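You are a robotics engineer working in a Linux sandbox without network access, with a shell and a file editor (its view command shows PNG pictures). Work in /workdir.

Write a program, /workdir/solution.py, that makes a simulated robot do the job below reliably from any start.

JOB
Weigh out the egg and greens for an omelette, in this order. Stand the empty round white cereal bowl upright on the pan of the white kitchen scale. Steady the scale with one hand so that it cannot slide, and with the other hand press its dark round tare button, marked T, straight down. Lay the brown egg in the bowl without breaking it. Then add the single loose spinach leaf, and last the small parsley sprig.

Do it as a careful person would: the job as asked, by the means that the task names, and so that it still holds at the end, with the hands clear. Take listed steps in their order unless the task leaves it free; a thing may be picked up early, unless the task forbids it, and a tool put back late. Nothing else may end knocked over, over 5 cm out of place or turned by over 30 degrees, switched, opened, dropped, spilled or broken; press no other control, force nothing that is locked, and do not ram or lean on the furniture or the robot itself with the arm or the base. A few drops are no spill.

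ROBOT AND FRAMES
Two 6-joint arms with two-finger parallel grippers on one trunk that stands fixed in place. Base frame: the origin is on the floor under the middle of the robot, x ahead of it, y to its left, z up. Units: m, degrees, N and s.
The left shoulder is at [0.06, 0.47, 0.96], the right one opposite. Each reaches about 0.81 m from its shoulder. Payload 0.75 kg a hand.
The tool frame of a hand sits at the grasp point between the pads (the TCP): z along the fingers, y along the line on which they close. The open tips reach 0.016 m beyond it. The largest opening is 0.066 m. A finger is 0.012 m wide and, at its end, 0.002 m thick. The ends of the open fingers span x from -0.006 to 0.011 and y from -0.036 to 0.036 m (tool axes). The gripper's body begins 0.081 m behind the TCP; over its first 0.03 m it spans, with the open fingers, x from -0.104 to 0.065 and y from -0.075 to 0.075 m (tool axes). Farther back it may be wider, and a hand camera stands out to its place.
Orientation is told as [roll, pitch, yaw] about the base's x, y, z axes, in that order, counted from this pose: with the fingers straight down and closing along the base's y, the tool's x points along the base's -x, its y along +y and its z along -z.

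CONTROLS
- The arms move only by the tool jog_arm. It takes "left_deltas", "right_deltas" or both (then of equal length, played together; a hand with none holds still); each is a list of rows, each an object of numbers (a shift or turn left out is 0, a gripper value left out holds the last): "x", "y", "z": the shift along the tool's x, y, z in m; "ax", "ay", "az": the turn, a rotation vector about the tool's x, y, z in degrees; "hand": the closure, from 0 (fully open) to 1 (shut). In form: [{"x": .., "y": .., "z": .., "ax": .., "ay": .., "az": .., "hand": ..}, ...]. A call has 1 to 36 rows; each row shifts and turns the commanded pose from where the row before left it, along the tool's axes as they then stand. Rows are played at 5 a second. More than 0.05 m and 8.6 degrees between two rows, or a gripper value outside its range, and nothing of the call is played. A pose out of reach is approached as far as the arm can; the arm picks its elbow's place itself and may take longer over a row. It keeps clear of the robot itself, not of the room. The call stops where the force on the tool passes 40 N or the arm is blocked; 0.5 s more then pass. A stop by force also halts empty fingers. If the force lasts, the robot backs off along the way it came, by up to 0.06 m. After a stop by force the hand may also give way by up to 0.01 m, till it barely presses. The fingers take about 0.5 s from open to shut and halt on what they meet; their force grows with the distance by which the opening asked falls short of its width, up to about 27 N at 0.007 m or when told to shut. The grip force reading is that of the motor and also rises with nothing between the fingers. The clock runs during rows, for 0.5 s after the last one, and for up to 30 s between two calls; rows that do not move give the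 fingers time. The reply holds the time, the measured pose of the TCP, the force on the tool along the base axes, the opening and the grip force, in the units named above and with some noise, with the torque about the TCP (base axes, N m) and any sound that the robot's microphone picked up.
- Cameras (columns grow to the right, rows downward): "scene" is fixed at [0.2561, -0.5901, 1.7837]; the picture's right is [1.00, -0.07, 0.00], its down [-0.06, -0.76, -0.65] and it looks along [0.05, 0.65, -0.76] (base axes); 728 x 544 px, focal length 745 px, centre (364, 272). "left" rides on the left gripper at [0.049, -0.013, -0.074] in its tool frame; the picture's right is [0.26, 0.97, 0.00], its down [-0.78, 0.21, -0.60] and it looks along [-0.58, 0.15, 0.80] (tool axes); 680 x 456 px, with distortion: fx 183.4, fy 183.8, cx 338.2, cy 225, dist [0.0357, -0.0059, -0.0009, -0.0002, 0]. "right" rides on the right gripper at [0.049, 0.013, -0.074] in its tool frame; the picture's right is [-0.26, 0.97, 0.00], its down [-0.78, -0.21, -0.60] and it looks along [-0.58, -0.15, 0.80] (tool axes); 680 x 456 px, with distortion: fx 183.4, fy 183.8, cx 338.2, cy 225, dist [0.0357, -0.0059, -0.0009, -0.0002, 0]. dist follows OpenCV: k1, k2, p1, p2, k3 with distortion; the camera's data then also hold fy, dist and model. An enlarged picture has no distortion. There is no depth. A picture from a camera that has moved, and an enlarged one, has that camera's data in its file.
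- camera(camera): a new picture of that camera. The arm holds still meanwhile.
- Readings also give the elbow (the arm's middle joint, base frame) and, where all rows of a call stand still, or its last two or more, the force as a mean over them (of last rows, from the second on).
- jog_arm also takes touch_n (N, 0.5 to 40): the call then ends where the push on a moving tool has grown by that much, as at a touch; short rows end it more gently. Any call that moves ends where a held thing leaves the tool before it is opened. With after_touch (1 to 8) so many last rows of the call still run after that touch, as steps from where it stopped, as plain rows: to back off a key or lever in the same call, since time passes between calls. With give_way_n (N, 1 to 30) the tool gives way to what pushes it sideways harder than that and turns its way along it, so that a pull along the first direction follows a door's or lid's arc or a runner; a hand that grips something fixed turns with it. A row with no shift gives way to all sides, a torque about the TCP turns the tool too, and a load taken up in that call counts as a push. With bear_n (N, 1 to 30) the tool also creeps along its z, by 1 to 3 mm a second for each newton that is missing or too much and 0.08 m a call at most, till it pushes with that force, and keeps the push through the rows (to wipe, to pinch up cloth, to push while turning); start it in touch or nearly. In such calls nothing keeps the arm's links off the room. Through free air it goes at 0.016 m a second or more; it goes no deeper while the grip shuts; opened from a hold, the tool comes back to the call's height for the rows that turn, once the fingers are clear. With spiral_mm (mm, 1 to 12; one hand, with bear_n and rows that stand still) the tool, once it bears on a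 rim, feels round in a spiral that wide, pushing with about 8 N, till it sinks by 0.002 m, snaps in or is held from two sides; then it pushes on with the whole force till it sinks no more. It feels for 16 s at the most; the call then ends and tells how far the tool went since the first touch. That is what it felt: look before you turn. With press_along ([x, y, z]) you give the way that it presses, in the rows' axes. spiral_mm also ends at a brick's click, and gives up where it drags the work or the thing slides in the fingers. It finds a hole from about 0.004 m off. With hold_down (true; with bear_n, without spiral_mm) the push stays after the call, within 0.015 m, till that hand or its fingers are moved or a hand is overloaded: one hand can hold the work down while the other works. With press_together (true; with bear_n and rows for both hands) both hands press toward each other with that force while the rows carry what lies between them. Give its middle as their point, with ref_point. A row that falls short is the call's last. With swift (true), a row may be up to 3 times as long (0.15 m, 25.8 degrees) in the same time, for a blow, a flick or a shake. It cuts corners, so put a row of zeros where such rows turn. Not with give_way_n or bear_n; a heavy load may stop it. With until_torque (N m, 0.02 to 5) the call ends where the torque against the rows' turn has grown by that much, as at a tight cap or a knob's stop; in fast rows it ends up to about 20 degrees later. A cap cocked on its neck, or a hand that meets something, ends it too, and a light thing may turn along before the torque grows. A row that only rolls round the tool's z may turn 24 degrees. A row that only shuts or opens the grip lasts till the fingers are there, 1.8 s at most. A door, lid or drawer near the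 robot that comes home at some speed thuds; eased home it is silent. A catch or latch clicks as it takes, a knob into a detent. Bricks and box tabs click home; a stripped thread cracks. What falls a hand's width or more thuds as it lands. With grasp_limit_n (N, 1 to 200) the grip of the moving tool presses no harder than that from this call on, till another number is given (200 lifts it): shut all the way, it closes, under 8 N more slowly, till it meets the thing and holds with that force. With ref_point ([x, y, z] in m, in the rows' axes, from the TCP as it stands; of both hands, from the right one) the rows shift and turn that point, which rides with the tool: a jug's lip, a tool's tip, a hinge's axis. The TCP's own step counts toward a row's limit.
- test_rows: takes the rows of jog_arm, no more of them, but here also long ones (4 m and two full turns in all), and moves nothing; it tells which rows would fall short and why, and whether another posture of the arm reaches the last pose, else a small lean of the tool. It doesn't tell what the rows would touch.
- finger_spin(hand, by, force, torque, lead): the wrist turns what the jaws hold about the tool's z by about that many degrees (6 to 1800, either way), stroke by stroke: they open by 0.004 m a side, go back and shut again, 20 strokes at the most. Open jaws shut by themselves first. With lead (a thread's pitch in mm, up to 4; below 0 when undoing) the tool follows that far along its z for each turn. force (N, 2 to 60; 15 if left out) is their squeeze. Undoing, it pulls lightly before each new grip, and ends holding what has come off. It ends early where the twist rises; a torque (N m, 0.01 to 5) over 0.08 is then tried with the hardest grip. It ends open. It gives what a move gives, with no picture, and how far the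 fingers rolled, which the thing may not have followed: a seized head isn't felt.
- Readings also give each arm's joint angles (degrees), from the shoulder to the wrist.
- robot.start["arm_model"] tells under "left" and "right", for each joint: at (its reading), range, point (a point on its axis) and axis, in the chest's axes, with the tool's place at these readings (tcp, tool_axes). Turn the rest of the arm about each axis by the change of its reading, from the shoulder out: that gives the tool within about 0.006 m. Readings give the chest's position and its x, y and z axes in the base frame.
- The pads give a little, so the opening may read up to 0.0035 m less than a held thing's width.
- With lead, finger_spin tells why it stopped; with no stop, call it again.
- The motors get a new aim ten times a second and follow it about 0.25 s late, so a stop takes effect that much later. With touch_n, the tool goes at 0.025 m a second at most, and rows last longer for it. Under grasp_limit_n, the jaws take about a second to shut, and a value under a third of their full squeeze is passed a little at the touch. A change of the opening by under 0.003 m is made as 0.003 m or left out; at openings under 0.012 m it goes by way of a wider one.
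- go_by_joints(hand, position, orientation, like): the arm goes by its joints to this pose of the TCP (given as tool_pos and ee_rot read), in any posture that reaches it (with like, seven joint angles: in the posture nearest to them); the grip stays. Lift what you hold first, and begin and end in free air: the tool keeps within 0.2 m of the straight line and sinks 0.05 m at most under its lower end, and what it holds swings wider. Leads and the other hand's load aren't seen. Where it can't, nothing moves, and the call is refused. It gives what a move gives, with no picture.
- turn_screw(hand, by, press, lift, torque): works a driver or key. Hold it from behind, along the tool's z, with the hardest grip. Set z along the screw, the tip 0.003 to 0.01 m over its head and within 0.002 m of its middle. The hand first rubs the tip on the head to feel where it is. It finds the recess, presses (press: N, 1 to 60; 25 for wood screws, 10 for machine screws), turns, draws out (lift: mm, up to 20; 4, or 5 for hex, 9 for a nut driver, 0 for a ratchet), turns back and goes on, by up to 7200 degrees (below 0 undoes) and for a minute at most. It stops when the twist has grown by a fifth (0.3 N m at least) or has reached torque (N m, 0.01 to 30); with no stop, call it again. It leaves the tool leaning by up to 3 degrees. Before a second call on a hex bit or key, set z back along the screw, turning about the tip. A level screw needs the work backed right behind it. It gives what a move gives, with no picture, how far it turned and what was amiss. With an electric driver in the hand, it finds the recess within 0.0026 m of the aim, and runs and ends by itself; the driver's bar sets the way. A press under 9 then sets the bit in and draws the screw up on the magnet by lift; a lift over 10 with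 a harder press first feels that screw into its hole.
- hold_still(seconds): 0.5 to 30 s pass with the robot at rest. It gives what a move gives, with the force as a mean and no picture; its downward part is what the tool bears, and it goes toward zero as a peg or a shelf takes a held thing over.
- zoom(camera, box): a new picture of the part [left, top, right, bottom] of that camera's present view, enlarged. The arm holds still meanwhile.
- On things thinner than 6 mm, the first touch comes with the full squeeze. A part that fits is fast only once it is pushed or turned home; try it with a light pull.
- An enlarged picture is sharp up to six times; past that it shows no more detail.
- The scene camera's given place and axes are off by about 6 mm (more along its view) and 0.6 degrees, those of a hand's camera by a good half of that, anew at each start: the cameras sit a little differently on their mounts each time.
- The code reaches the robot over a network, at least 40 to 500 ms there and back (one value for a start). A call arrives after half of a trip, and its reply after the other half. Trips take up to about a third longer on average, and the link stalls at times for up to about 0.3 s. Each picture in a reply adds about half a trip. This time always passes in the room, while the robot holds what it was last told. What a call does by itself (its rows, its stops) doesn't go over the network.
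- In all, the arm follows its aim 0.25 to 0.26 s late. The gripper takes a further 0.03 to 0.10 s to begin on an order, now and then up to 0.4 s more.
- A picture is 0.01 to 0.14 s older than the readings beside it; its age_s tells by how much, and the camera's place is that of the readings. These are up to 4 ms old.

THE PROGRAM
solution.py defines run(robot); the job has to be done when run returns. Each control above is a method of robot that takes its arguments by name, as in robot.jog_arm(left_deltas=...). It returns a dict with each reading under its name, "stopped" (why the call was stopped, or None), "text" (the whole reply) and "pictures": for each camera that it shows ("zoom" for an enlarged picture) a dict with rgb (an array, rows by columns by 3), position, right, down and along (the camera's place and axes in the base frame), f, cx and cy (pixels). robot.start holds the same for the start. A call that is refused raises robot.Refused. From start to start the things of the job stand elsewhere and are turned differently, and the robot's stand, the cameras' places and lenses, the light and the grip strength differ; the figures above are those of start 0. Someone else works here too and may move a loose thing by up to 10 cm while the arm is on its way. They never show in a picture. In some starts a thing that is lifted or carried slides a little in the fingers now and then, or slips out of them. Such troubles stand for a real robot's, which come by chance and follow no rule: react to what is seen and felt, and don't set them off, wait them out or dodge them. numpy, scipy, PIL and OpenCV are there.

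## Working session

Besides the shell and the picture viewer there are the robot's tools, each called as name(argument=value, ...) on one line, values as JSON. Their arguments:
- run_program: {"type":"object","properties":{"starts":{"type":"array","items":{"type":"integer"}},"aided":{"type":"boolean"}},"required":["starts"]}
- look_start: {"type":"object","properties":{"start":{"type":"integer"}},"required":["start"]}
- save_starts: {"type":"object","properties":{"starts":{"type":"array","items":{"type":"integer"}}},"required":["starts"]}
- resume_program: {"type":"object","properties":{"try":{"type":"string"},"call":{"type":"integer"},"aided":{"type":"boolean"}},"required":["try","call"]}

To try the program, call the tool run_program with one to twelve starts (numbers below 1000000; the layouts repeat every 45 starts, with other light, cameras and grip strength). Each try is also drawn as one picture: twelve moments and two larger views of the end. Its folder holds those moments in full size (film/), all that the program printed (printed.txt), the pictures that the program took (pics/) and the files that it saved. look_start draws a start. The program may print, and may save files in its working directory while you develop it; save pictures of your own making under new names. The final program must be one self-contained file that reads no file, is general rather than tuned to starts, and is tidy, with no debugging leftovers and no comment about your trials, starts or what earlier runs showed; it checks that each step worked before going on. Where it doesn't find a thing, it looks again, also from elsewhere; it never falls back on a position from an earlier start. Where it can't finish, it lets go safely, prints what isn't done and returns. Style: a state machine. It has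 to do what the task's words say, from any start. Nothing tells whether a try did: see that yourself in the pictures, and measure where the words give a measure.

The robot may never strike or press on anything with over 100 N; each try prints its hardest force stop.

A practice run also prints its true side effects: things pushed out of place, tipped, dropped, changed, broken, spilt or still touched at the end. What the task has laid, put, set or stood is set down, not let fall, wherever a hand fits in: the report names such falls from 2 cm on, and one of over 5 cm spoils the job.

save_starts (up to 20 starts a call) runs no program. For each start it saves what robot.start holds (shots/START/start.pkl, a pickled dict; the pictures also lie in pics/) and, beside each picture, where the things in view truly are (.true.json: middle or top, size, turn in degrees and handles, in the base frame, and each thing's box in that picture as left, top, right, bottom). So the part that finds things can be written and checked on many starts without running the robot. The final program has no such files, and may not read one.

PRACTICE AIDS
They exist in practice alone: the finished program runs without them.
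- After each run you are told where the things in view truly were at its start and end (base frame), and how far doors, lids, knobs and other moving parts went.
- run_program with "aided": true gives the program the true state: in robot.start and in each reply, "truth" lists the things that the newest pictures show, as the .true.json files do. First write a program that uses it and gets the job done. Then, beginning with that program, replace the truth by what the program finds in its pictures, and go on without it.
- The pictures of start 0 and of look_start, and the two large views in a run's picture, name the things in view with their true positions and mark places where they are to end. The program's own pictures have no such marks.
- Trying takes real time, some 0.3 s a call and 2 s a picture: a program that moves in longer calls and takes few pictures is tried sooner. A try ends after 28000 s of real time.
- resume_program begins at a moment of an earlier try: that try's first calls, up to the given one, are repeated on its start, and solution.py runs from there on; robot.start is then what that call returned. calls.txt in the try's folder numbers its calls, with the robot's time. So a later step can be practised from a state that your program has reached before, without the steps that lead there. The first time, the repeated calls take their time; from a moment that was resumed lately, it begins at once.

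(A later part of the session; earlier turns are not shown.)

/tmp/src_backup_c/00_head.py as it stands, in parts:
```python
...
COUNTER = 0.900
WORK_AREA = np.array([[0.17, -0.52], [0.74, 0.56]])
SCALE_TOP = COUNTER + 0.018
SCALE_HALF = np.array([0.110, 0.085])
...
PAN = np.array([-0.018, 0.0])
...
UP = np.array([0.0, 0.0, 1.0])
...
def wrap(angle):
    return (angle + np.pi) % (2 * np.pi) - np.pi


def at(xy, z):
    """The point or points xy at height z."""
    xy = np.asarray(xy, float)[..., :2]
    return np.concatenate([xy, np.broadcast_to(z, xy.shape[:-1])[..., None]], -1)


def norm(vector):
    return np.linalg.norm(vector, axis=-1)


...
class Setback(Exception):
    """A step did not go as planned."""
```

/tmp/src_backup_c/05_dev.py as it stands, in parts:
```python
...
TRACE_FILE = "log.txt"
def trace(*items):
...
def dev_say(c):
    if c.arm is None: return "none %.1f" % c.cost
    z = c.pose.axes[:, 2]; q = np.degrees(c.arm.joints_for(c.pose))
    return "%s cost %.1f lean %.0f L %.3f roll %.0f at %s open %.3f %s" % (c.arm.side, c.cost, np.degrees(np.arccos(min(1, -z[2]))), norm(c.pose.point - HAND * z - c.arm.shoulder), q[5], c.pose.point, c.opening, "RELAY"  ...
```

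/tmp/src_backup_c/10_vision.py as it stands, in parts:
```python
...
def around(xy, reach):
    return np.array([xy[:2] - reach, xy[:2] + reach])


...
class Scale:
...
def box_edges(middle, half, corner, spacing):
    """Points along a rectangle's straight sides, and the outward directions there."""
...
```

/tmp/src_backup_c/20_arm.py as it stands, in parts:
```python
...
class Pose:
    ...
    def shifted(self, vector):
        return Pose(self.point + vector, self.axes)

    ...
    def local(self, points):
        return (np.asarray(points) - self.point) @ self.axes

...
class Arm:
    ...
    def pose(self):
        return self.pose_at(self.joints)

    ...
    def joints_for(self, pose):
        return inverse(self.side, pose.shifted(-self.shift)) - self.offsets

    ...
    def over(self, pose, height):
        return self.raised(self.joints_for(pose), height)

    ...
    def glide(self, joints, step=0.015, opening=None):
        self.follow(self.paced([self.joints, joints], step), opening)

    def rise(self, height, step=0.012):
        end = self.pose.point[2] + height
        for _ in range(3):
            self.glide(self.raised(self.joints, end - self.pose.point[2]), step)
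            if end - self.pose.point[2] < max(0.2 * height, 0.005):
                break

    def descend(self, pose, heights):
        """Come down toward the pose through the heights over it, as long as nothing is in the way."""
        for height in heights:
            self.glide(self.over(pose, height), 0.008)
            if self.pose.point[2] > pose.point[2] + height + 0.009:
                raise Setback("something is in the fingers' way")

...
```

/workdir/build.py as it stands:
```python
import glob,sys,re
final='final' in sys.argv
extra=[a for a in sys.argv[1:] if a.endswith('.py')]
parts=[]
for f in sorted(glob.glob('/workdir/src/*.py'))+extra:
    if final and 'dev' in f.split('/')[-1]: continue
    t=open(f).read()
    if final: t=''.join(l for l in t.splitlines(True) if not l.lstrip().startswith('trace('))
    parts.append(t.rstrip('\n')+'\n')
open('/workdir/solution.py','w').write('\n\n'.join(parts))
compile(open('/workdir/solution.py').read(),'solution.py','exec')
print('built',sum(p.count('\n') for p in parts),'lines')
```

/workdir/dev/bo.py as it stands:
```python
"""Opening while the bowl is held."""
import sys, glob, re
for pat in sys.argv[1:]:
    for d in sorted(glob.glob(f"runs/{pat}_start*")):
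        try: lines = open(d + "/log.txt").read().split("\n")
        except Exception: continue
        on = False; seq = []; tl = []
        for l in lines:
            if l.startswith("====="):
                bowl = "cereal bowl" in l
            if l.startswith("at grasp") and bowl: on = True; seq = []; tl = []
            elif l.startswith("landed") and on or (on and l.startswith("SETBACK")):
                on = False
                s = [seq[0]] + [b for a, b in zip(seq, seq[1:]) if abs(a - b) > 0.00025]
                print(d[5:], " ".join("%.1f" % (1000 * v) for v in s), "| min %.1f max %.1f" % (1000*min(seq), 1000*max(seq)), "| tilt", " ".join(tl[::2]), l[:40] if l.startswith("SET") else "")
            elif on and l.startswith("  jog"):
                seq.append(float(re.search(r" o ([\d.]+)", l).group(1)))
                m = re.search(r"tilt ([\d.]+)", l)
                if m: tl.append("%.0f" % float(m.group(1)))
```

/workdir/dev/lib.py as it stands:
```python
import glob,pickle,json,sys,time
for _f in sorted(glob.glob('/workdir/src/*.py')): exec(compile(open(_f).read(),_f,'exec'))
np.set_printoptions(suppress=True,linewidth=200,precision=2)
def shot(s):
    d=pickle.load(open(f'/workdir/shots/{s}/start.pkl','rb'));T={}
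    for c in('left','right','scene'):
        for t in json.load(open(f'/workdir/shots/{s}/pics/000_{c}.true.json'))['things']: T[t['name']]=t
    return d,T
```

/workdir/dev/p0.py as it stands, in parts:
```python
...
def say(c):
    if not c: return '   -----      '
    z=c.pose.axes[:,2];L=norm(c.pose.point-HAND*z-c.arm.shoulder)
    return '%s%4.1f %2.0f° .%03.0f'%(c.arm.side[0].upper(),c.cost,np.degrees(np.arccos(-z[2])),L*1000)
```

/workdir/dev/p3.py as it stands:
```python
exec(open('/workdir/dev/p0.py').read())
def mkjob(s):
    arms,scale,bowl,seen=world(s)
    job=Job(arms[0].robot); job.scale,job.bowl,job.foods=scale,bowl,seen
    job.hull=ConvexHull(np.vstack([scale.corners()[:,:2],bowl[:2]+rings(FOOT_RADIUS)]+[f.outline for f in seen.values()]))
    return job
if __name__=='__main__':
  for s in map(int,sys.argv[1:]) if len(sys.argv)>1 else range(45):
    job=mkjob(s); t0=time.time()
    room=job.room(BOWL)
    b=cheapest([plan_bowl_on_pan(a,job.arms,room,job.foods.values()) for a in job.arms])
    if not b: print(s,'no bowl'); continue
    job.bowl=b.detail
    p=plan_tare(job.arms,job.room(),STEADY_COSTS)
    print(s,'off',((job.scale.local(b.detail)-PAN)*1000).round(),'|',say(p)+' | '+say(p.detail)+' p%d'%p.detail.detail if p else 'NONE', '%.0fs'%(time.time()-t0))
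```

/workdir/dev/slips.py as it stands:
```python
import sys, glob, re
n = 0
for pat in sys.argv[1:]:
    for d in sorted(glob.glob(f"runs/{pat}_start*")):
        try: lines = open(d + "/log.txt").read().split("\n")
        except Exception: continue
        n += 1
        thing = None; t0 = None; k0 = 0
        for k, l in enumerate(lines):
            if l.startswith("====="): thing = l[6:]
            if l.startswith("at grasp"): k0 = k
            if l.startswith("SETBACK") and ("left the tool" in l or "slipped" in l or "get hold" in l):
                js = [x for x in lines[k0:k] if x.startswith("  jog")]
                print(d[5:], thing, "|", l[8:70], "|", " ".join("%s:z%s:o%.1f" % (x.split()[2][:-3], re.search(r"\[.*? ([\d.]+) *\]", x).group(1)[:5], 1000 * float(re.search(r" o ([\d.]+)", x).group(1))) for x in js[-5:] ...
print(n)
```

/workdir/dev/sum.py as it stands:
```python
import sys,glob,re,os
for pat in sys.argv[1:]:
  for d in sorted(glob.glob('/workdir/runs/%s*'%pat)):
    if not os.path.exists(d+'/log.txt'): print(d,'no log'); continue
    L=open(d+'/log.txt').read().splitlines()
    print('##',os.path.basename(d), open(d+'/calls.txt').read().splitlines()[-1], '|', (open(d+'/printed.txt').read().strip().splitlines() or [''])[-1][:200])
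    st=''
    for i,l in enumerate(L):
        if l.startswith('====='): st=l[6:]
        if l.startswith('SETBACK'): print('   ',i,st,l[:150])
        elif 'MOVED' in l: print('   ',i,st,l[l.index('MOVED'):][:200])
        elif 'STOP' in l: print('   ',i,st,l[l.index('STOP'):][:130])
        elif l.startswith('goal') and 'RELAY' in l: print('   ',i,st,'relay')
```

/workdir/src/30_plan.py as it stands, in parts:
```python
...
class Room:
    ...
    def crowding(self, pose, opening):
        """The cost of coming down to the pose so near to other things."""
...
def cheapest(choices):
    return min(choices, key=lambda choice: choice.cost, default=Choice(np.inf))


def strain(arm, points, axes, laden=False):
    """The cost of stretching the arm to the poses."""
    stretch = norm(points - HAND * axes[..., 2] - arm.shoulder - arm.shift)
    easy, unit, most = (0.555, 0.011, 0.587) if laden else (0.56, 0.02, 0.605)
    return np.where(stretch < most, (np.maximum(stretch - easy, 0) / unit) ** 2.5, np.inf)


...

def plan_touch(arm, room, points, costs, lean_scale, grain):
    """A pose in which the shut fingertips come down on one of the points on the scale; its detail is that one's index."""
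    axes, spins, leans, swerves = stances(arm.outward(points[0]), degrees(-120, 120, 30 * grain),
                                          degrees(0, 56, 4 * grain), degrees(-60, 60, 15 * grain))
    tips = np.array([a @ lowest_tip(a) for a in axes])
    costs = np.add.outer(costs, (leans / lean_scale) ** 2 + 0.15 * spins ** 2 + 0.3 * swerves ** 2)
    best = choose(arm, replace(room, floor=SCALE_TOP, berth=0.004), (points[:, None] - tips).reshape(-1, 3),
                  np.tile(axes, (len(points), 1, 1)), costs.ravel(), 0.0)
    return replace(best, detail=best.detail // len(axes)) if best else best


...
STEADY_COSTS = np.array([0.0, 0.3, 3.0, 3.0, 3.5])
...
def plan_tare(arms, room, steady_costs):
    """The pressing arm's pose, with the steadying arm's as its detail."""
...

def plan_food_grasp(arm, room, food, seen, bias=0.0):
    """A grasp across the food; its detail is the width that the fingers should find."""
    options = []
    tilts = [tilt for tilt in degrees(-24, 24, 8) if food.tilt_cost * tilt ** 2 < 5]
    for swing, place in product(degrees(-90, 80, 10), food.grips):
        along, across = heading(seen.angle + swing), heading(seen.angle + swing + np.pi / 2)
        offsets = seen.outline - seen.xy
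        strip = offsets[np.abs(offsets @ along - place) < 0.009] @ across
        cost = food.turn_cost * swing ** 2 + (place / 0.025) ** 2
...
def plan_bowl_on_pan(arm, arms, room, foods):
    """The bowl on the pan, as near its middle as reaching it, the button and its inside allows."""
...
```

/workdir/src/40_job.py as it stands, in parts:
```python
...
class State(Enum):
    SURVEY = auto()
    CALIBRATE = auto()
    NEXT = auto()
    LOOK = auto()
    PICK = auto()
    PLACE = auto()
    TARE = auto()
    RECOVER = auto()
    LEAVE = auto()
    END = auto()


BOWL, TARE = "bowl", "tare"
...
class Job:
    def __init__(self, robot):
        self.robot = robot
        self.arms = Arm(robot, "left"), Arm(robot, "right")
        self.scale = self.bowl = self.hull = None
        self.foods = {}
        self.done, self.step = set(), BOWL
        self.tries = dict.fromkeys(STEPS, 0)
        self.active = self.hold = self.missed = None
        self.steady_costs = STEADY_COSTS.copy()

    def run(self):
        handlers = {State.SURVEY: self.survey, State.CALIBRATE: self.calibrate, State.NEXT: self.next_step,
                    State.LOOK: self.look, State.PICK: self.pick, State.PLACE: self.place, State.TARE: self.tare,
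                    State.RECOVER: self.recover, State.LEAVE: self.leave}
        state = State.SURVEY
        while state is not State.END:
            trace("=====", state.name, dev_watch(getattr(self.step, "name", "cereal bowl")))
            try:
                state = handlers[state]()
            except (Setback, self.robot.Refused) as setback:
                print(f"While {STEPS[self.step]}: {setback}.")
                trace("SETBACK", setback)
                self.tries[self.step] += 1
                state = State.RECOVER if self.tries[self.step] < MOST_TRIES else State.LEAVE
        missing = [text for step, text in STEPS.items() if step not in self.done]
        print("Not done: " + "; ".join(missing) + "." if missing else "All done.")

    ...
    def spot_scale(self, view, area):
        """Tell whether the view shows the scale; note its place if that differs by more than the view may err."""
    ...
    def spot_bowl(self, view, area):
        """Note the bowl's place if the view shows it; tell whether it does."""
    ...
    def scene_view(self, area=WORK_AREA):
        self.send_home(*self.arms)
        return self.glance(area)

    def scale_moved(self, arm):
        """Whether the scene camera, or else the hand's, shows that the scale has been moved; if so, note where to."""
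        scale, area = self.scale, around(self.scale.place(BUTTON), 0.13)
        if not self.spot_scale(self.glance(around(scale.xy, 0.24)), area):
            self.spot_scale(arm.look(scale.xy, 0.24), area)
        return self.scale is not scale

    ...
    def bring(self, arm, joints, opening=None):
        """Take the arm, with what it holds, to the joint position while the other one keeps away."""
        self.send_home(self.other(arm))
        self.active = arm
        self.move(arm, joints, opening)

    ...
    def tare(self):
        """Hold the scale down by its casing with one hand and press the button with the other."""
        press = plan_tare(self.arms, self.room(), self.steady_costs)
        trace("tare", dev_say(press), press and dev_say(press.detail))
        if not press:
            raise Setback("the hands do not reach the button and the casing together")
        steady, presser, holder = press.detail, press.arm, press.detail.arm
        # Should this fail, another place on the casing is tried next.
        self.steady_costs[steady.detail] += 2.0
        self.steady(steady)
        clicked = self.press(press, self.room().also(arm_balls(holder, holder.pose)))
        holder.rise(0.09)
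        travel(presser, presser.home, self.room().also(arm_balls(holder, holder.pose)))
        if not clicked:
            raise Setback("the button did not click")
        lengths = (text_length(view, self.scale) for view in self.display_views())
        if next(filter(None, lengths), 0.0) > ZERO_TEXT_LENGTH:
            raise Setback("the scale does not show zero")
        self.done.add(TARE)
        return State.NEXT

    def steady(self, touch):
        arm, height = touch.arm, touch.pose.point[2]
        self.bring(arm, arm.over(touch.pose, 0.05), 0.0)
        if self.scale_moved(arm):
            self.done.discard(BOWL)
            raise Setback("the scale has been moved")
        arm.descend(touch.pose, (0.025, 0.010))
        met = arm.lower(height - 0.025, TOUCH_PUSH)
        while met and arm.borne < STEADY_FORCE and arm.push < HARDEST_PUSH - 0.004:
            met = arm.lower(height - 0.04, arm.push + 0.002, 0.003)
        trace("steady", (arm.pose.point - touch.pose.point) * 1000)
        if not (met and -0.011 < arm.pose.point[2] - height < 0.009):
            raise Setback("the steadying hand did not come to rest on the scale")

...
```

run_program(starts=[102,66,91], aided=true)

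```text
start 102: the program ran to its end; ended at 412 s after 246 calls; force stops 0; side effects: none; picture: runs/033_start102/film.png
truly, at the start (base frame, m): cereal bowl middle [0.426, 0.329, 0.934], turned 23.0 degrees; kitchen scale pan top [0.564, 0.067, 0.918], turned -91.0 degrees; kitchen scale middle [0.546, 0.067, 0.909], turned -91.0 degrees; kitchen scale tare button middle [0.459, 0.013, 0.919], slid to -0.0 (shut 0.0, open 0.002); egg middle [0.504, -0.144, 0.919], turned -146.0 degrees; spinach leaf middle [0.361, -0.159, 0.904], turned 55.0 degrees; parsley sprig middle [0.37, 0.102, 0.921], turned -112.0 degrees
truly, at the end (base frame, m): cereal bowl middle [0.568, 0.064, 0.952], turned 4.0 degrees; kitchen scale pan top [0.564, 0.067, 0.918], turned -91.0 degrees; kitchen scale middle [0.546, 0.067, 0.909], turned -91.0 degrees; kitchen scale tare button middle [0.46, 0.013, 0.919], slid to -0.0 (shut 0.0, open 0.002); egg middle [0.589, 0.054, 0.945], turned 142.0 degrees; spinach leaf middle [0.56, 0.069, 0.945], turned 147.0 degrees; parsley sprig middle [0.546, 0.054, 0.97], turned -120.0 degrees
truly, parts that move: kitchen scale tare button slides from 0 (shut) to 2 (open) mm: -0 at the start, -0 to 2 on the way, -0 at the end; top right island drawer slides from 0 (shut) to 475 (open) mm: 0 at the start, 0 to 0 on the way, 0 at the end; dial turns from 0 (shut) to 355 (open) degrees: 0 at the start, 0 to 0 on the way, 0 at the end; second right island drawer slides from 0 (shut) to 475 (open) mm: 0 at the start, 0 to 0 on the way, 0 at the end
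While adding the spinach leaf: it slipped from the fingers.
All done.

start 66: the program ran to its end; ended at 263 s after 158 calls; force stops 0; side effects: none; picture: runs/033_start66/film.png
truly, at the start (base frame, m): cereal bowl middle [0.417, 0.177, 0.934], turned -91.0 degrees; kitchen scale pan top [0.468, -0.01, 0.918], turned -90.0 degrees; kitchen scale middle [0.45, -0.01, 0.909], turned -90.0 degrees; kitchen scale tare button middle [0.364, -0.065, 0.919], slid to -0.0 (shut 0.0, open 0.002); egg middle [0.464, -0.194, 0.919], turned 75.0 degrees; spinach leaf middle [0.373, -0.231, 0.904], turned -57.0 degrees; parsley sprig middle [0.277, 0.156, 0.921], turned 84.0 degrees; top right island drawer middle [0.477, 0.02, 0.779], slid to 0.0 (shut 0.0, open 0.475)
truly, at the end (base frame, m): cereal bowl middle [0.467, -0.016, 0.952], turned -100.0 degrees; kitchen scale pan top [0.468, -0.01, 0.918], turned -90.0 degrees; kitchen scale middle [0.45, -0.01, 0.909], turned -90.0 degrees; kitchen scale tare button middle [0.364, -0.065, 0.919], slid to -0.0 (shut 0.0, open 0.002); egg middle [0.478, -0.002, 0.945], turned 140.0 degrees; spinach leaf middle [0.476, -0.037, 0.945], turned -163.0 degrees; parsley sprig middle [0.445, 0.018, 0.973], turned 123.0 degrees; china garlic spoon middle [0.585, 0.645, 0.916], turned -59.0 degrees; square dinner plate middle [0.659, 0.452, 0.914], turned -83.0 degrees; china salt spoon middle [0.636, 0.669, 0.916], turned -57.0 degrees
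truly, parts that move: kitchen scale tare button slides from 0 (shut) to 2 (open) mm: -0 at the start, -0 to 2 on the way, -0 at the end; top right island drawer slides from 0 (shut) to 475 (open) mm: 0 at the start, 0 to 0 on the way, 0 at the end; dial turns from 0 (shut) to 355 (open) degrees: 0 at the start, 0 to 0 on the way, 0 at the end; second right island drawer slides from 0 (shut) to 475 (open) mm: 0 at the start, 0 to 0 on the way, 0 at the end
All done.

start 91: the program ran to its end; ended at 269 s after 159 calls; force stops 0; side effects: none; picture: runs/033_start91/film.png
truly, at the start (base frame, m): cereal bowl middle [0.424, 0.247, 0.934], turned -85.0 degrees; kitchen scale pan top [0.491, 0.004, 0.918], turned -133.0 degrees; kitchen scale middle [0.478, 0.016, 0.909], turned -133.0 degrees; kitchen scale tare button middle [0.378, 0.034, 0.919], slid to -0.0 (shut 0.0, open 0.002); egg middle [0.442, -0.151, 0.919], turned 153.0 degrees; spinach leaf middle [0.291, -0.237, 0.904], turned -170.0 degrees; parsley sprig middle [0.28, 0.133, 0.921], turned 92.0 degrees; top right island drawer middle [0.477, 0.02, 0.779], slid to 0.0 (shut 0.0, open 0.475)
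truly, at the end (base frame, m): cereal bowl middle [0.493, -0.005, 0.952], turned -100.0 degrees; kitchen scale pan top [0.491, 0.004, 0.918], turned -133.0 degrees; kitchen scale middle [0.478, 0.016, 0.909], turned -133.0 degrees; kitchen scale tare button middle [0.378, 0.034, 0.919], slid to -0.0 (shut 0.0, open 0.002); egg middle [0.505, 0.007, 0.945], turned 135.0 degrees; spinach leaf middle [0.504, -0.023, 0.947], turned -154.0 degrees; parsley sprig middle [0.484, -0.022, 0.969], turned 106.0 degrees; china garlic spoon middle [0.585, 0.645, 0.916], turned -59.0 degrees; square dinner plate middle [0.659, 0.453, 0.914], turned -83.0 degrees
truly, parts that move: kitchen scale tare button slides from 0 (shut) to 2 (open) mm: -0 at the start, -0 to 2 on the way, -0 at the end; top right island drawer slides from 0 (shut) to 475 (open) mm: 0 at the start, 0 to 0 on the way, 0 at the end; dial turns from 0 (shut) to 355 (open) degrees: 0 at the start, 0 to 0 on the way, 0 at the end; second right island drawer slides from 0 (shut) to 475 (open) mm: 0 at the start, 0 to 0 on the way, 0 at the end
All done.
```

```bash
cd /workdir; python3 dev/bo.py 033; python3 dev/sum.py 033; python3 dev/slips.py 033; grep -n "spinach" runs/033_start102/log.txt | head -40 | cut -c1-200
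```

```text
033_start102 10.9 11.2 | min 10.9 max 11.2 | tilt 0 3 4 3 3 
033_start66 9.9 | min 9.9 max 9.9 | tilt 0 1 4 2 2 
033_start91 9.7 9.0 | min 9.0 max 9.7 | tilt 0 1 5 3 2 2 
## 033_start102 246 411.4 s jog_arm | All done.
    188 PLACE egg relay
    312 PLACE spinach leaf relay
    365 PLACE spinach leaf SETBACK it slipped from the fingers
## 033_start66 158 263.0 s jog_arm | All done.
    321 PLACE parsley sprig MOVED spinach leaf [0.46, -0.028, 0.952]->[0.476, -0.037, 0.945]
## 033_start91 159 268.7 s jog_arm | All done.
    324 PLACE parsley sprig MOVED spinach leaf [0.501, -0.026, 0.945]->[0.504, -0.023, 0.947]
033_start102 PLACE spinach leaf | it slipped from the fingers | 298.2:z0.918:o62.6 303.9:z0.921:o29.7 306.2:z0.941:o0.0 307.7:z0.955:o0.0
3
5:food spinach leaf (array([ 0.355 , -0.1341]), -141, np.float64(0.056), np.float64(0.04), True, 0.9)
41:food spinach leaf (array([ 0.3551, -0.1341]), -142, np.float64(0.056), np.float64(0.04), True, 0.9)
270:===== LOOK spinach leaf
277:food spinach leaf (array([ 0.3575, -0.1326]), 51, np.float64(0.052), np.float64(0.041), True, 0.9)
278:===== PICK spinach leaf
283:food spinach leaf (array([ 0.3558, -0.1325]), 50, np.float64(0.05), np.float64(0.041), True, 0.9)
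288:food spinach leaf (array([ 0.3553, -0.1326]), 51, np.float64(0.05), np.float64(0.041), True, 0.9)
312:===== PLACE spinach leaf
328:===== LOOK spinach leaf
333:food spinach leaf (array([0.3675, 0.0078]), 120, np.float64(0.052), np.float64(0.041), True, 0.9)
334:===== PICK spinach leaf
341:food spinach leaf (array([0.3687, 0.0102]), 116, np.float64(0.057), np.float64(0.041), True, 0.9)
346:food spinach leaf (array([0.3685, 0.0103]), 116, np.float64(0.058), np.float64(0.041), True, 0.9)
365:===== PLACE spinach leaf
367:===== RECOVER spinach leaf
374:===== NEXT spinach leaf
375:===== LOOK spinach leaf
381:food spinach leaf (array([0.3661, 0.0085]), 118, np.float64(0.057), np.float64(0.041), True, 0.9)
382:===== PICK spinach leaf
387:food spinach leaf (array([0.367 , 0.0082]), 119, np.float64(0.057), np.float64(0.041), True, 0.9)
392:food spinach leaf (array([0.3668, 0.0082]), 120, np.float64(0.058), np.float64(0.041), True, 0.9)
422:===== PLACE spinach leaf
439:===== LOOK spinach leaf
445:food spinach leaf (array([0.5498, 0.098 ]), 145, np.float64(0.065), np.float64(0.042), True, np.float64(0.9420000000000001))
447:===== NEXT spinach leaf
```

```bash
cd /workdir; cat > dev/force_slide.py <<'EOF'
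_orig = Job.close_on
_first = [True]
def _close_on(self, grasp):
    if self.step == BOWL and _first[0]:
        _orig(self, replace(grasp, pose=grasp.pose.shifted(0.016 * UP)))
        _first[0] = False
        self.hold.grasp = replace(grasp, detail=0.0135)
    else:
        _orig(self, grasp)
Job.close_on = _close_on
Job.tare = lambda self: State.LEAVE
EOF
python3 build.py dev/force_slide.py
```

```text
built 1949 lines
```

run_program(starts=[102,66], aided=true)

```text
start 102: the program ran to its end; ended at 104 s after 64 calls; force stops 0; side effects: none; picture: runs/034_start102/film.png
truly, at the start (base frame, m): cereal bowl middle [0.426, 0.329, 0.934], turned 23.0 degrees; kitchen scale pan top [0.564, 0.067, 0.918], turned -91.0 degrees; kitchen scale middle [0.546, 0.067, 0.909], turned -91.0 degrees; kitchen scale tare button middle [0.459, 0.013, 0.919], slid to -0.0 (shut 0.0, open 0.002); egg middle [0.504, -0.144, 0.919], turned -146.0 degrees; spinach leaf middle [0.361, -0.159, 0.904], turned 55.0 degrees; parsley sprig middle [0.37, 0.102, 0.921], turned -112.0 degrees
truly, at the end (base frame, m): cereal bowl middle [0.567, 0.065, 0.952], turned 12.0 degrees; kitchen scale pan top [0.564, 0.067, 0.918], turned -91.0 degrees; kitchen scale middle [0.546, 0.067, 0.909], turned -91.0 degrees; kitchen scale tare button middle [0.459, 0.013, 0.919], slid to -0.0 (shut 0.0, open 0.002); egg middle [0.504, -0.144, 0.919], turned -146.0 degrees; spinach leaf middle [0.361, -0.159, 0.904], turned 55.0 degrees; parsley sprig middle [0.37, 0.102, 0.921], turned -112.0 degrees
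truly, parts that move: kitchen scale tare button slides from 0 (shut) to 2 (open) mm: -0 at the start, -0 to -0 on the way, -0 at the end; top right island drawer slides from 0 (shut) to 475 (open) mm: 0 at the start, 0 to 0 on the way, 0 at the end; dial turns from 0 (shut) to 355 (open) degrees: 0 at the start, 0 to 0 on the way, 0 at the end; second right island drawer slides from 0 (shut) to 475 (open) mm: 0 at the start, 0 to 0 on the way, 0 at the end
While standing the bowl on the scale: it slid in the fingers and was set back.
Not done: taring the scale; laying the egg in the bowl; adding the spinach leaf; adding the parsley sprig.

start 66: the program ran to its end; ended at 100 s after 61 calls; force stops 0; side effects: none; picture: runs/034_start66/film.png
truly, at the start (base frame, m): cereal bowl middle [0.417, 0.177, 0.934], turned -91.0 degrees; kitchen scale pan top [0.468, -0.01, 0.918], turned -90.0 degrees; kitchen scale middle [0.45, -0.01, 0.909], turned -90.0 degrees; kitchen scale tare button middle [0.364, -0.065, 0.919], slid to -0.0 (shut 0.0, open 0.002); egg middle [0.464, -0.194, 0.919], turned 75.0 degrees; spinach leaf middle [0.373, -0.231, 0.904], turned -57.0 degrees; parsley sprig middle [0.277, 0.156, 0.921], turned 84.0 degrees; top right island drawer middle [0.477, 0.02, 0.779], slid to 0.0 (shut 0.0, open 0.475)
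truly, at the end (base frame, m): cereal bowl middle [0.462, -0.015, 0.952], turned -100.0 degrees; kitchen scale pan top [0.468, -0.01, 0.918], turned -90.0 degrees; kitchen scale middle [0.45, -0.01, 0.909], turned -90.0 degrees; kitchen scale tare button middle [0.364, -0.065, 0.919], slid to -0.0 (shut 0.0, open 0.002); egg middle [0.464, -0.194, 0.919], turned 75.0 degrees; spinach leaf middle [0.373, -0.231, 0.904], turned -57.0 degrees; parsley sprig middle [0.277, 0.156, 0.921], turned 84.0 degrees; china garlic spoon middle [0.585, 0.645, 0.916], turned -59.0 degrees; square dinner plate middle [0.659, 0.452, 0.914], turned -83.0 degrees; china salt spoon middle [0.636, 0.669, 0.916], turned -57.0 degrees
truly, parts that move: kitchen scale tare button slides from 0 (shut) to 2 (open) mm: -0 at the start, -0 to -0 on the way, -0 at the end; top right island drawer slides from 0 (shut) to 475 (open) mm: 0 at the start, 0 to 0 on the way, 0 at the end; dial turns from 0 (shut) to 355 (open) degrees: 0 at the start, 0 to 0 on the way, 0 at the end; second right island drawer slides from 0 (shut) to 475 (open) mm: 0 at the start, 0 to 0 on the way, 0 at the end
While standing the bowl on the scale: it slid in the fingers and was set back.
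Not done: taring the scale; laying the egg in the bowl; adding the spinach leaf; adding the parsley sprig.
```

```bash
cd /workdir; python3 build.py; sed -n '/at grasp/,/===== LOOK/p' runs/034_start102/log.txt | grep -v "miss" | cut -c1-150 | head -30; cat dev/p0.py; python3 dev/p3.py 31 11 20 30 33 41
```

```text
built 1938 lines
at grasp [ 0.1106 -1.1654  1.4546]
  jog left 47.9000 2 [0.3155 0.3334 0.97  ] L 0.336 F 5 3.2000 o 0.0032   | [0.395, 0.27, 0.934] tilt 0
  jog left 48.8000 1 [0.3155 0.3334 0.9699] L 0.336 F 5 3.9000 o 0.0032   | [0.395, 0.27, 0.934] tilt 0
  jog left 50.7000 6 [0.3114 0.3353 1.0028] L 0.335 F 13 -1.2000 o 0.0028   | [0.393, 0.271, 0.972] tilt 3
  jog left 52.2000 4 [0.3152 0.3354 0.9777] L 0.327 F 3 0.5000 o 0.0032   | [0.396, 0.272, 0.944] tilt 1
  jog left 53.6000 3 [0.3166 0.3339 0.9687] L 0.326 F 15 10.5000 o 0.0028   | [0.397, 0.271, 0.934] tilt 1
  jog left 54.5000 1 [0.3166 0.3339 0.9686] L 0.326 F 21 17.8000 o 0.0028   | [0.397, 0.27, 0.934] tilt 1
  jog left 55.4000 1 [0.3172 0.3337 0.9682] L 0.327 F 31 18.1000 o 0.0032   | [0.398, 0.27, 0.935] tilt 1
landed 0.0070 [ 1.7992 -0.4648 15.2382]
  jog left 56.6000 2 [0.3173 0.3337 0.9561] L 0.327 F 4 3.5000 o 0.0420   | [0.399, 0.27, 0.934] tilt 0
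SETBACK it slid in the fingers and was set back
===== RECOVER cereal bowl
  jog left 58.5000 6 [0.3109 0.3365 1.0236] L 0.326 F 11 3.3000 o 0.0420   | [0.399, 0.27, 0.934] tilt 0
===== NEXT cereal bowl
===== LOOK cereal bowl
at grasp [0.1757 0.5758 0.1473]
  jog left 76.4000 2 [0.3197 0.3312 0.9531] L 0.331 F 9 0.7000 o 0.0098   | [0.399, 0.269, 0.934] tilt 0
  jog left 77.3000 1 [0.3198 0.3311 0.9531] L 0.331 F 9 -0.8000 o 0.0098   | [0.399, 0.269, 0.934] tilt 0
  jog left 79.2000 6 [0.3187 0.3313 0.9854] L 0.331 F 12 -9.5000 o 0.0098   | [0.399, 0.268, 0.971] tilt 3
===== PLACE cereal bowl
  look scene v014
scale (Scale(xy=array([0.5393, 0.0937]), angle=np.float64(3.120027707498849)), np.float32(0.92444885))
goal left cost 1.8 lean 22 L 0.508 roll 87 at [0.4906 0.1393 0.971 ] open 0.042 [0.5473 0.0993 0.918 ]
  jog left 84.7000 16 [0.4883 0.1432 1.001 ] L 0.535 F 26 -10.6000 o 0.0098   | [0.56, 0.07, 0.985] tilt 5
  look scene v015
scale (Scale(xy=array([0.5394, 0.0935]), angle=np.float64(3.1192704818261365)), np.float32(0.76261485))
  jog left 86.2000 2 [0.4901 0.1389 0.9946] L 0.537 F 21 -6.1000 o 0.0098   | [0.561, 0.065, 0.978] tilt 5
  jog left 87.5000 3 [0.4918 0.1406 0.9767] L 0.536 F 24 -8.5000 o 0.0098   | [0.563, 0.068, 0.958] tilt 3
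  jog left 88.4000 1 [0.493  0.1399 0.9765] L 0.537 F 2 2.0000 o 0.0098   | [0.564, 0.067, 0.958] tilt 4
  jog left 89.3000 1 [0.4931 0.1402 0.9728] L 0.536 F 20 -4.0000 o 0.0098   | [0.564, 0.067, 0.954] tilt 3
exec(open('/workdir/dev/lib.py').read())
TRACE_FILE=''
class R: pass
def world(s):
    d,T=shot(s);r=R();r.start=d
    v=View(d['pictures']['scene'])
    scale=Scale(np.array(T['kitchen scale']['centre'][:2]),np.radians(T['kitchen scale']['yaw']-90))
    off=scale.xy-find_scale(v,WORK_AREA)[0].xy
    seen={}
    for f in FOODS:
        g=find_food(v,f,WORK_AREA);seen[f]=g.moved(g.xy+off,0,COUNTER)
    return (Arm(r,'left'),Arm(r,'right')),scale,at(T['cereal bowl']['centre'],COUNTER),seen
def say(c):
    if not c: return '   -----      '
    z=c.pose.axes[:,2];L=norm(c.pose.point-HAND*z-c.arm.shoulder)
    return '%s%4.1f %2.0f° .%03.0f'%(c.arm.side[0].upper(),c.cost,np.degrees(np.arccos(-z[2])),L*1000)
31 off [-10.  -5.] | NONE 4s
11 off [ -5. -10.] | L10.0 40° .569 | R 2.7 40° .532 p1 9s
20 off [-20. -10.] | L15.3 56° .586 | R 1.1 24° .565 p1 10s
30 off [ 0. -0.] | L 9.7 40° .574 | R 2.8 48° .570 p1 10s
33 off [-9.  6.] | L 9.1 36° .573 | R 3.3 56° .568 p1 3s
41 off [-8. -7.] | L 7.6 36° .580 | R 1.0 32° .568 p0 9s
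```

View /workdir/shots/31/pics/000_scene.png

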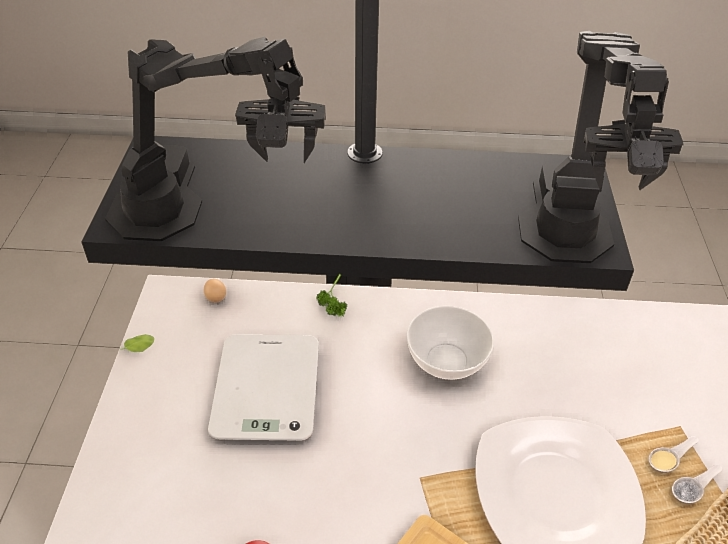

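```bash
cd /workdir; nproc; cat > dev/p13.py <<'EOF'
exec(open('/workdir/dev/p3.py').read().split("if __name__")[0])
from multiprocessing import Pool
def one(a):
    dx,dy,t=a
    job=mkjob(31); sc=job.scale
    job.scale=Scale(sc.xy+[dx,dy],sc.angle+np.radians(t))
    room=job.room(BOWL)
    b=cheapest([plan_bowl_on_pan(x,job.arms,room,job.foods.values()) for x in job.arms])
    if not b: return '%s no bowl'%(a,)
    job.bowl=b.detail
    p=plan_tare(job.arms,job.room(),STEADY_COSTS)
    return '%s off %s | %s'%(a,((job.scale.local(b.detail)-PAN)*1000).round(),say(p)+' | '+say(p.detail)+' p%d'%p.detail.detail if p else 'NONE')
c=[(dx,dy,t) for t in (0,12,25,-25) for dx,dy in ((0,0),(-.04,0),(-.028,-.028),(0,-.04),(-.028,.028),(0,.04))]
job=mkjob(31); print(job.scale,job.bowl,{f.name:s.xy for f,s in job.foods.items()})
with Pool(4) as p:
    for r in p.imap(one,c): print(r,flush=True)
EOF
OMP_NUM_THREADS=1 OPENBLAS_NUM_THREADS=1 python3 dev/p13.py
```

```text
2
Scale(xy=array([ 0.59, -0.12]), angle=np.float64(0.05235987755982989)) [0.51 0.19 0.9 ] {'egg': array([ 0.38, -0.25]), 'spinach leaf': array([ 0.51, -0.37]), 'parsley sprig': array([ 0.4 , -0.03])}
(0, 0, 0) off [-10.  -5.] | NONE
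(-0.04, 0, 0) off [-10.  -5.] | NONE
(-0.028, -0.028, 0) off [0. 0.] | NONE
(0, -0.04, 0) off [-10.  -5.] | NONE
(-0.028, 0.028, 0) off [-10.  -5.] | NONE
(0, 0.04, 0) off [-20. -10.] | NONE
(0, 0, 12) off [-11.  -3.] | NONE
(-0.04, 0, 12) off [-8. -8.] | L21.1 56° .594 | R 3.8 24° .512 p2
(-0.028, -0.028, 12) off [ 0. -0.] | NONE
(0, -0.04, 12) off [-11.  -3.] | NONE
(-0.028, 0.028, 12) off [-8. -8.] | L19.3 56° .584 | R 4.1 32° .519 p2
(0, 0.04, 12) off [-16. -16.] | L21.8 56° .595 | R 4.2 32° .545 p2
(0, 0, 25) off [-11.  -0.] | L23.0 56° .598 | R 5.1 40° .435 p2
(-0.04, 0, 25) off [-11.  -0.] | L16.9 52° .579 | R 5.1 40° .408 p2
(-0.028, -0.028, 25) off [ 0. -0.] | L20.9 56° .596 | R 3.6 24° .442 p3
(0, -0.04, 25) off [-11.  -0.] | NONE
(-0.028, 0.028, 25) off [-9. -6.] | L14.7 48° .581 | R 4.2 32° .462 p2
(0, 0.04, 25) off [-22.  -1.] | L23.0 52° .583 | R10.5 56° .412 p2
(0, 0, -25) off [-7. -9.] | NONE
(-0.04, 0, -25) off [-7. -9.] | NONE
(-0.028, -0.028, -25) off [-20.  -8.] | R21.2 40° .593 | L 6.5 48° .560 p2
(0, -0.04, -25) off [-7. -9.] | NONE
(-0.028, 0.028, -25) off [-7. -9.] | NONE
(0, 0.04, -25) off [-14. -17.] | NONE
```

```bash
cd /workdir; cp -r src /tmp/src_backup_d; python3 - <<'EOF'
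p='src/30_plan.py'; s=open(p).read()
s=s.replace('''def plan_touch(arm, room, points, costs, lean_scale, grain):
    """A pose in which the shut fingertips come down on one of the points on the scale; its detail is that one's index."""
''','''def plan_touch(arm, room, points, costs, lean_scale, grain, further=None):
    """A pose in which the shut fingertips come down on one of the points at the scale; its detail is that one's index."""
''')
s=s.replace("np.tile(axes, (len(points), 1, 1)), costs.ravel(), 0.0)","np.tile(axes, (len(points), 1, 1)), costs.ravel(), 0.0, further)")
s=s.replace('''def plan_food_grasp(''','''# How far the scale may be shifted and turned to bring its button within reach.
SCALE_LEEWAY = np.array([0.040, np.radians(23)])
# How far from the scale's middle the counter's friction acts on it.
SCALE_FOOTING = 0.12


def leeway_used(scale, origin):
    return np.max([norm(scale.xy - origin.xy), abs(wrap(scale.angle - origin.angle))] / SCALE_LEEWAY)


def plan_shove(arms, room, origin):
    """A push on the scale's side after which it can be tared; its detail is the way that the fingertips go."""
    scale, plans = room.scale, []
    for place, outward in zip(*box_edges(np.zeros(2), SCALE_HALF, 0.026, 0.055)):
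        curl = (place[1] * outward[0] - place[0] * outward[1]) / SCALE_FOOTING ** 2
        shoved = scale
        while leeway_used(shoved, origin) < 1:
            shoved = Scale(shoved.place(-0.001 * outward), shoved.angle + 0.001 * curl)
        after = replace(room, scale=shoved, bowl=at(shoved.place(scale.local(room.bowl)), SCALE_TOP), floor=SCALE_TOP)
        if np.any(np.all(np.abs(shoved.local(room.balls)) < SCALE_HALF + 0.015, 1)):
            continue
        start = at(scale.place(place + 0.016 * outward), COUNTER + 0.005)
        way = at(shoved.place(place), start[2]) - start
        tare = plan_tare(arms, after, STEADY_COSTS)
        for arm in arms if tare else ():
            def ending(_, pose):
                return strain(arm, pose.point + way, pose.axes) + after.crowding(pose.shifted(way), 0.0)

            push = plan_touch(arm, room, start[None], np.zeros(1), np.radians(35), 2, ending)
            plans.append(replace(push, cost=push.cost + 0.5 * tare.cost, detail=way))
            trace("shove", place, shoved, dev_say(tare), "|", dev_say(push))
    return cheapest(plans)


def plan_food_grasp(''')
open(p,'w').write(s)
EOF
python3 build.py; cat dev/lib.py | head -20; cat > dev/p14.py <<'EOF'
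exec(open('/workdir/dev/p3.py').read().split("if __name__")[0])
job=mkjob(31); TRACE_FILE=None
job.scale=Scale(np.array([0.5947,-0.1298]),0.051)
job.bowl=at(job.scale.place(PAN+[-.01,-.005]),SCALE_TOP)
t0=time.time(); p=plan_shove(job.arms,job.room(),job.scale); print(dev_say(p),time.time()-t0)
EOF
python3 dev/p14.py
```

```text
built 1972 lines
import glob,pickle,json,sys,time
for _f in sorted(glob.glob('/workdir/src/*.py')): exec(compile(open(_f).read(),_f,'exec'))
np.set_printoptions(suppress=True,linewidth=200,precision=2)
def shot(s):
    d=pickle.load(open(f'/workdir/shots/{s}/start.pkl','rb'));T={}
    for c in('left','right','scene'):
        for t in json.load(open(f'/workdir/shots/{s}/pics/000_{c}.true.json'))['things']: T[t['name']]=t
    return d,T
shove [ 0.08 -0.09] Scale(xy=array([ 0.59, -0.09]), angle=np.float64(0.2901666666666667)) left cost 22.9 lean 56 L 0.595 roll 120 at [ 0.65 -0.    0.93] open 0.000  | none 40.0
shove [ 0.08 -0.09] Scale(xy=array([ 0.59, -0.09]), angle=np.float64(0.2901666666666667)) left cost 22.9 lean 56 L 0.595 roll 120 at [ 0.65 -0.    0.93] open 0.000  | right cost 14.1 lean 40 L 0.565 roll -110 at [ 0.68 -0.23  0.92] open 0.000 0
right cost 25.5 lean 40 L 0.565 roll -110 at [ 0.68 -0.23  0.92] open 0.000 [0.01 0.08 0.  ] 2.638453483581543
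```

```bash
cd /workdir; python3 - <<'EOF'
p='src/40_job.py'; s=open(p).read()
s=s.replace("""    TARE = auto()
    RECOVER""","""    TARE = auto()
    SHOVE = auto()
    RECOVER""")
s=s.replace("""                    State.RECOVER: self.recover,""","""                    State.SHOVE: self.shove, State.RECOVER: self.recover,""")
s=s.replace("self.scale = self.bowl = self.hull = None","self.scale = self.origin = self.bowl = self.hull = None")
s=s.replace("""        if not press:
            raise Setback("the hands do not reach the button and the casing together")
""","""        if not press:
            return State.SHOVE
""")
s=s.replace('''    def steady(self, touch):''','''    def shove(self):
        """Slide the scale a little way to where the hands reach its button and its casing together."""
        self.origin = self.origin or self.scale
        push = plan_shove(self.arms, self.room(), self.origin)
        trace("push", dev_say(push))
        if not push:
            raise Setback("the hands do not reach the button and the casing together")
        arm, stride, on_pan = push.arm, 0.008 * push.detail / norm(push.detail), self.scale.local(self.bowl)
        self.tries[TARE] += 1
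        self.bring(arm, arm.over(push.pose, 0.06), 0.0)
        arm.descend(push.pose, (0.03, 0.012, 0.0))
        for count in range(3, int(norm(push.detail) / 0.008) + 5):
            arm.glide(arm.joints_for(push.pose.shifted(count * stride)), 0.006)
            self.scale_moved(arm)
            self.bowl = at(self.scale.place(on_pan), SCALE_TOP)
            trace("leeway", leeway_used(self.scale, self.origin))
            if leeway_used(self.scale, self.origin) > 0.92:
                break
        arm.glide(arm.joints_for(arm.pose.shifted(-2 * stride)), 0.006)
        arm.rise(0.09)
        view = self.scene_view()
        self.spot_scale(view, WORK_AREA)
        self.spot_bowl(view, around(self.bowl, 0.05))
        return State.NEXT

    def steady(self, touch):''')
open(p,'w').write(s)
EOF
python3 build.py
```

```text
built 1998 lines
```

run_program(starts=[31,76], aided=true)

```text
start 31: the program ran to its end; ended at 170 s after 91 calls; force stops 0; side effects: none; picture: runs/035_start31/film.png
truly, at the start (base frame, m): cereal bowl middle [0.512, 0.19, 0.934], turned -84.0 degrees; kitchen scale pan top [0.576, -0.121, 0.918], turned 93.0 degrees; kitchen scale middle [0.594, -0.12, 0.909], turned 93.0 degrees; kitchen scale tare button middle [0.677, -0.06, 0.919], slid to -0.0 (shut 0.0, open 0.002); egg middle [0.382, -0.253, 0.919], turned -66.0 degrees; spinach leaf middle [0.512, -0.369, 0.904], turned 134.0 degrees; parsley sprig middle [0.375, -0.017, 0.921], turned 148.0 degrees
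truly, at the end (base frame, m): cereal bowl middle [0.567, -0.122, 0.952], turned -117.0 degrees; kitchen scale pan top [0.576, -0.121, 0.918], turned 93.0 degrees; kitchen scale middle [0.594, -0.12, 0.909], turned 93.0 degrees; kitchen scale tare button middle [0.677, -0.06, 0.919], slid to -0.0 (shut 0.0, open 0.002); egg middle [0.382, -0.253, 0.919], turned -66.0 degrees; spinach leaf middle [0.512, -0.369, 0.904], turned 134.0 degrees; parsley sprig middle [0.375, -0.017, 0.921], turned 148.0 degrees; china garlic spoon middle [0.685, 0.545, 0.916], turned -59.0 degrees
truly, parts that move: kitchen scale tare button slides from 0 (shut) to 2 (open) mm: -0 at the start, -0 to -0 on the way, -0 at the end; top right island drawer slides from 0 (shut) to 475 (open) mm: 0 at the start, 0 to 0 on the way, 0 at the end; dial turns from 0 (shut) to 355 (open) degrees: 0 at the start, 0 to 0 on the way, 0 at the end; second right island drawer slides from 0 (shut) to 475 (open) mm: 0 at the start, 0 to 0 on the way, 0 at the end
While taring the scale: the hands do not reach the button and the casing together.
While taring the scale: the hands do not reach the button and the casing together.
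While taring the scale: the hands do not reach the button and the casing together.
While taring the scale: the hands do not reach the button and the casing together.
While taring the scale: the hands do not reach the button and the casing together.
While taring the scale: the hands do not reach the button and the casing together.
While taring the scale: the hands do not reach the button and the casing together.
While taring the scale: the hands do not reach the button and the casing together.
While taring the scale: the hands do not reach the button and the casing together.
While taring the scale: the hands do not reach the button and the casing together.
While taring the scale: the hands do not reach the button and the casing together.
While taring the scale: the hands do not reach the button and the casing together.
Not done: taring the scale; laying the egg in the bowl; adding the spinach leaf; adding the parsley sprig.

start 76: the program ran to its end; ended at 168 s after 91 calls; force stops 0; side effects: none; picture: runs/035_start76/film.png
truly, at the start (base frame, m): cereal bowl middle [0.512, 0.19, 0.934], turned -84.0 degrees; kitchen scale pan top [0.576, -0.121, 0.918], turned 93.0 degrees; kitchen scale middle [0.594, -0.12, 0.909], turned 93.0 degrees; kitchen scale tare button middle [0.677, -0.06, 0.919], slid to -0.0 (shut 0.0, open 0.002); egg middle [0.382, -0.253, 0.919], turned -66.0 degrees; spinach leaf middle [0.512, -0.369, 0.904], turned 134.0 degrees; parsley sprig middle [0.375, -0.017, 0.921], turned 148.0 degrees
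truly, at the end (base frame, m): cereal bowl middle [0.568, -0.121, 0.952], turned -123.0 degrees; kitchen scale pan top [0.576, -0.121, 0.918], turned 93.0 degrees; kitchen scale middle [0.594, -0.12, 0.909], turned 93.0 degrees; kitchen scale tare button middle [0.677, -0.06, 0.919], slid to -0.0 (shut 0.0, open 0.002); egg middle [0.382, -0.253, 0.919], turned -66.0 degrees; spinach leaf middle [0.512, -0.369, 0.904], turned 134.0 degrees; parsley sprig middle [0.375, -0.017, 0.921], turned 148.0 degrees; china garlic spoon middle [0.685, 0.545, 0.916], turned -59.0 degrees
truly, parts that move: kitchen scale tare button slides from 0 (shut) to 2 (open) mm: -0 at the start, -0 to -0 on the way, -0 at the end; top right island drawer slides from 0 (shut) to 475 (open) mm: 0 at the start, 0 to 0 on the way, 0 at the end; dial turns from 0 (shut) to 355 (open) degrees: 0 at the start, 0 to 0 on the way, 0 at the end; second right island drawer slides from 0 (shut) to 475 (open) mm: 0 at the start, 0 to 0 on the way, 0 at the end
While taring the scale: the hands do not reach the button and the casing together.
While taring the scale: the hands do not reach the button and the casing together.
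While taring the scale: the hands do not reach the button and the casing together.
While taring the scale: the hands do not reach the button and the casing together.
While taring the scale: the hands do not reach the button and the casing together.
While taring the scale: the hands do not reach the button and the casing together.
While taring the scale: the hands do not reach the button and the casing together.
While taring the scale: the hands do not reach the button and the casing together.
While taring the scale: the hands do not reach the button and the casing together.
While taring the scale: the hands do not reach the button and the casing together.
While taring the scale: the hands do not reach the button and the casing together.
While taring the scale: the hands do not reach the button and the casing together.
Not done: taring the scale; laying the egg in the bowl; adding the spinach leaf; adding the parsley sprig.
```

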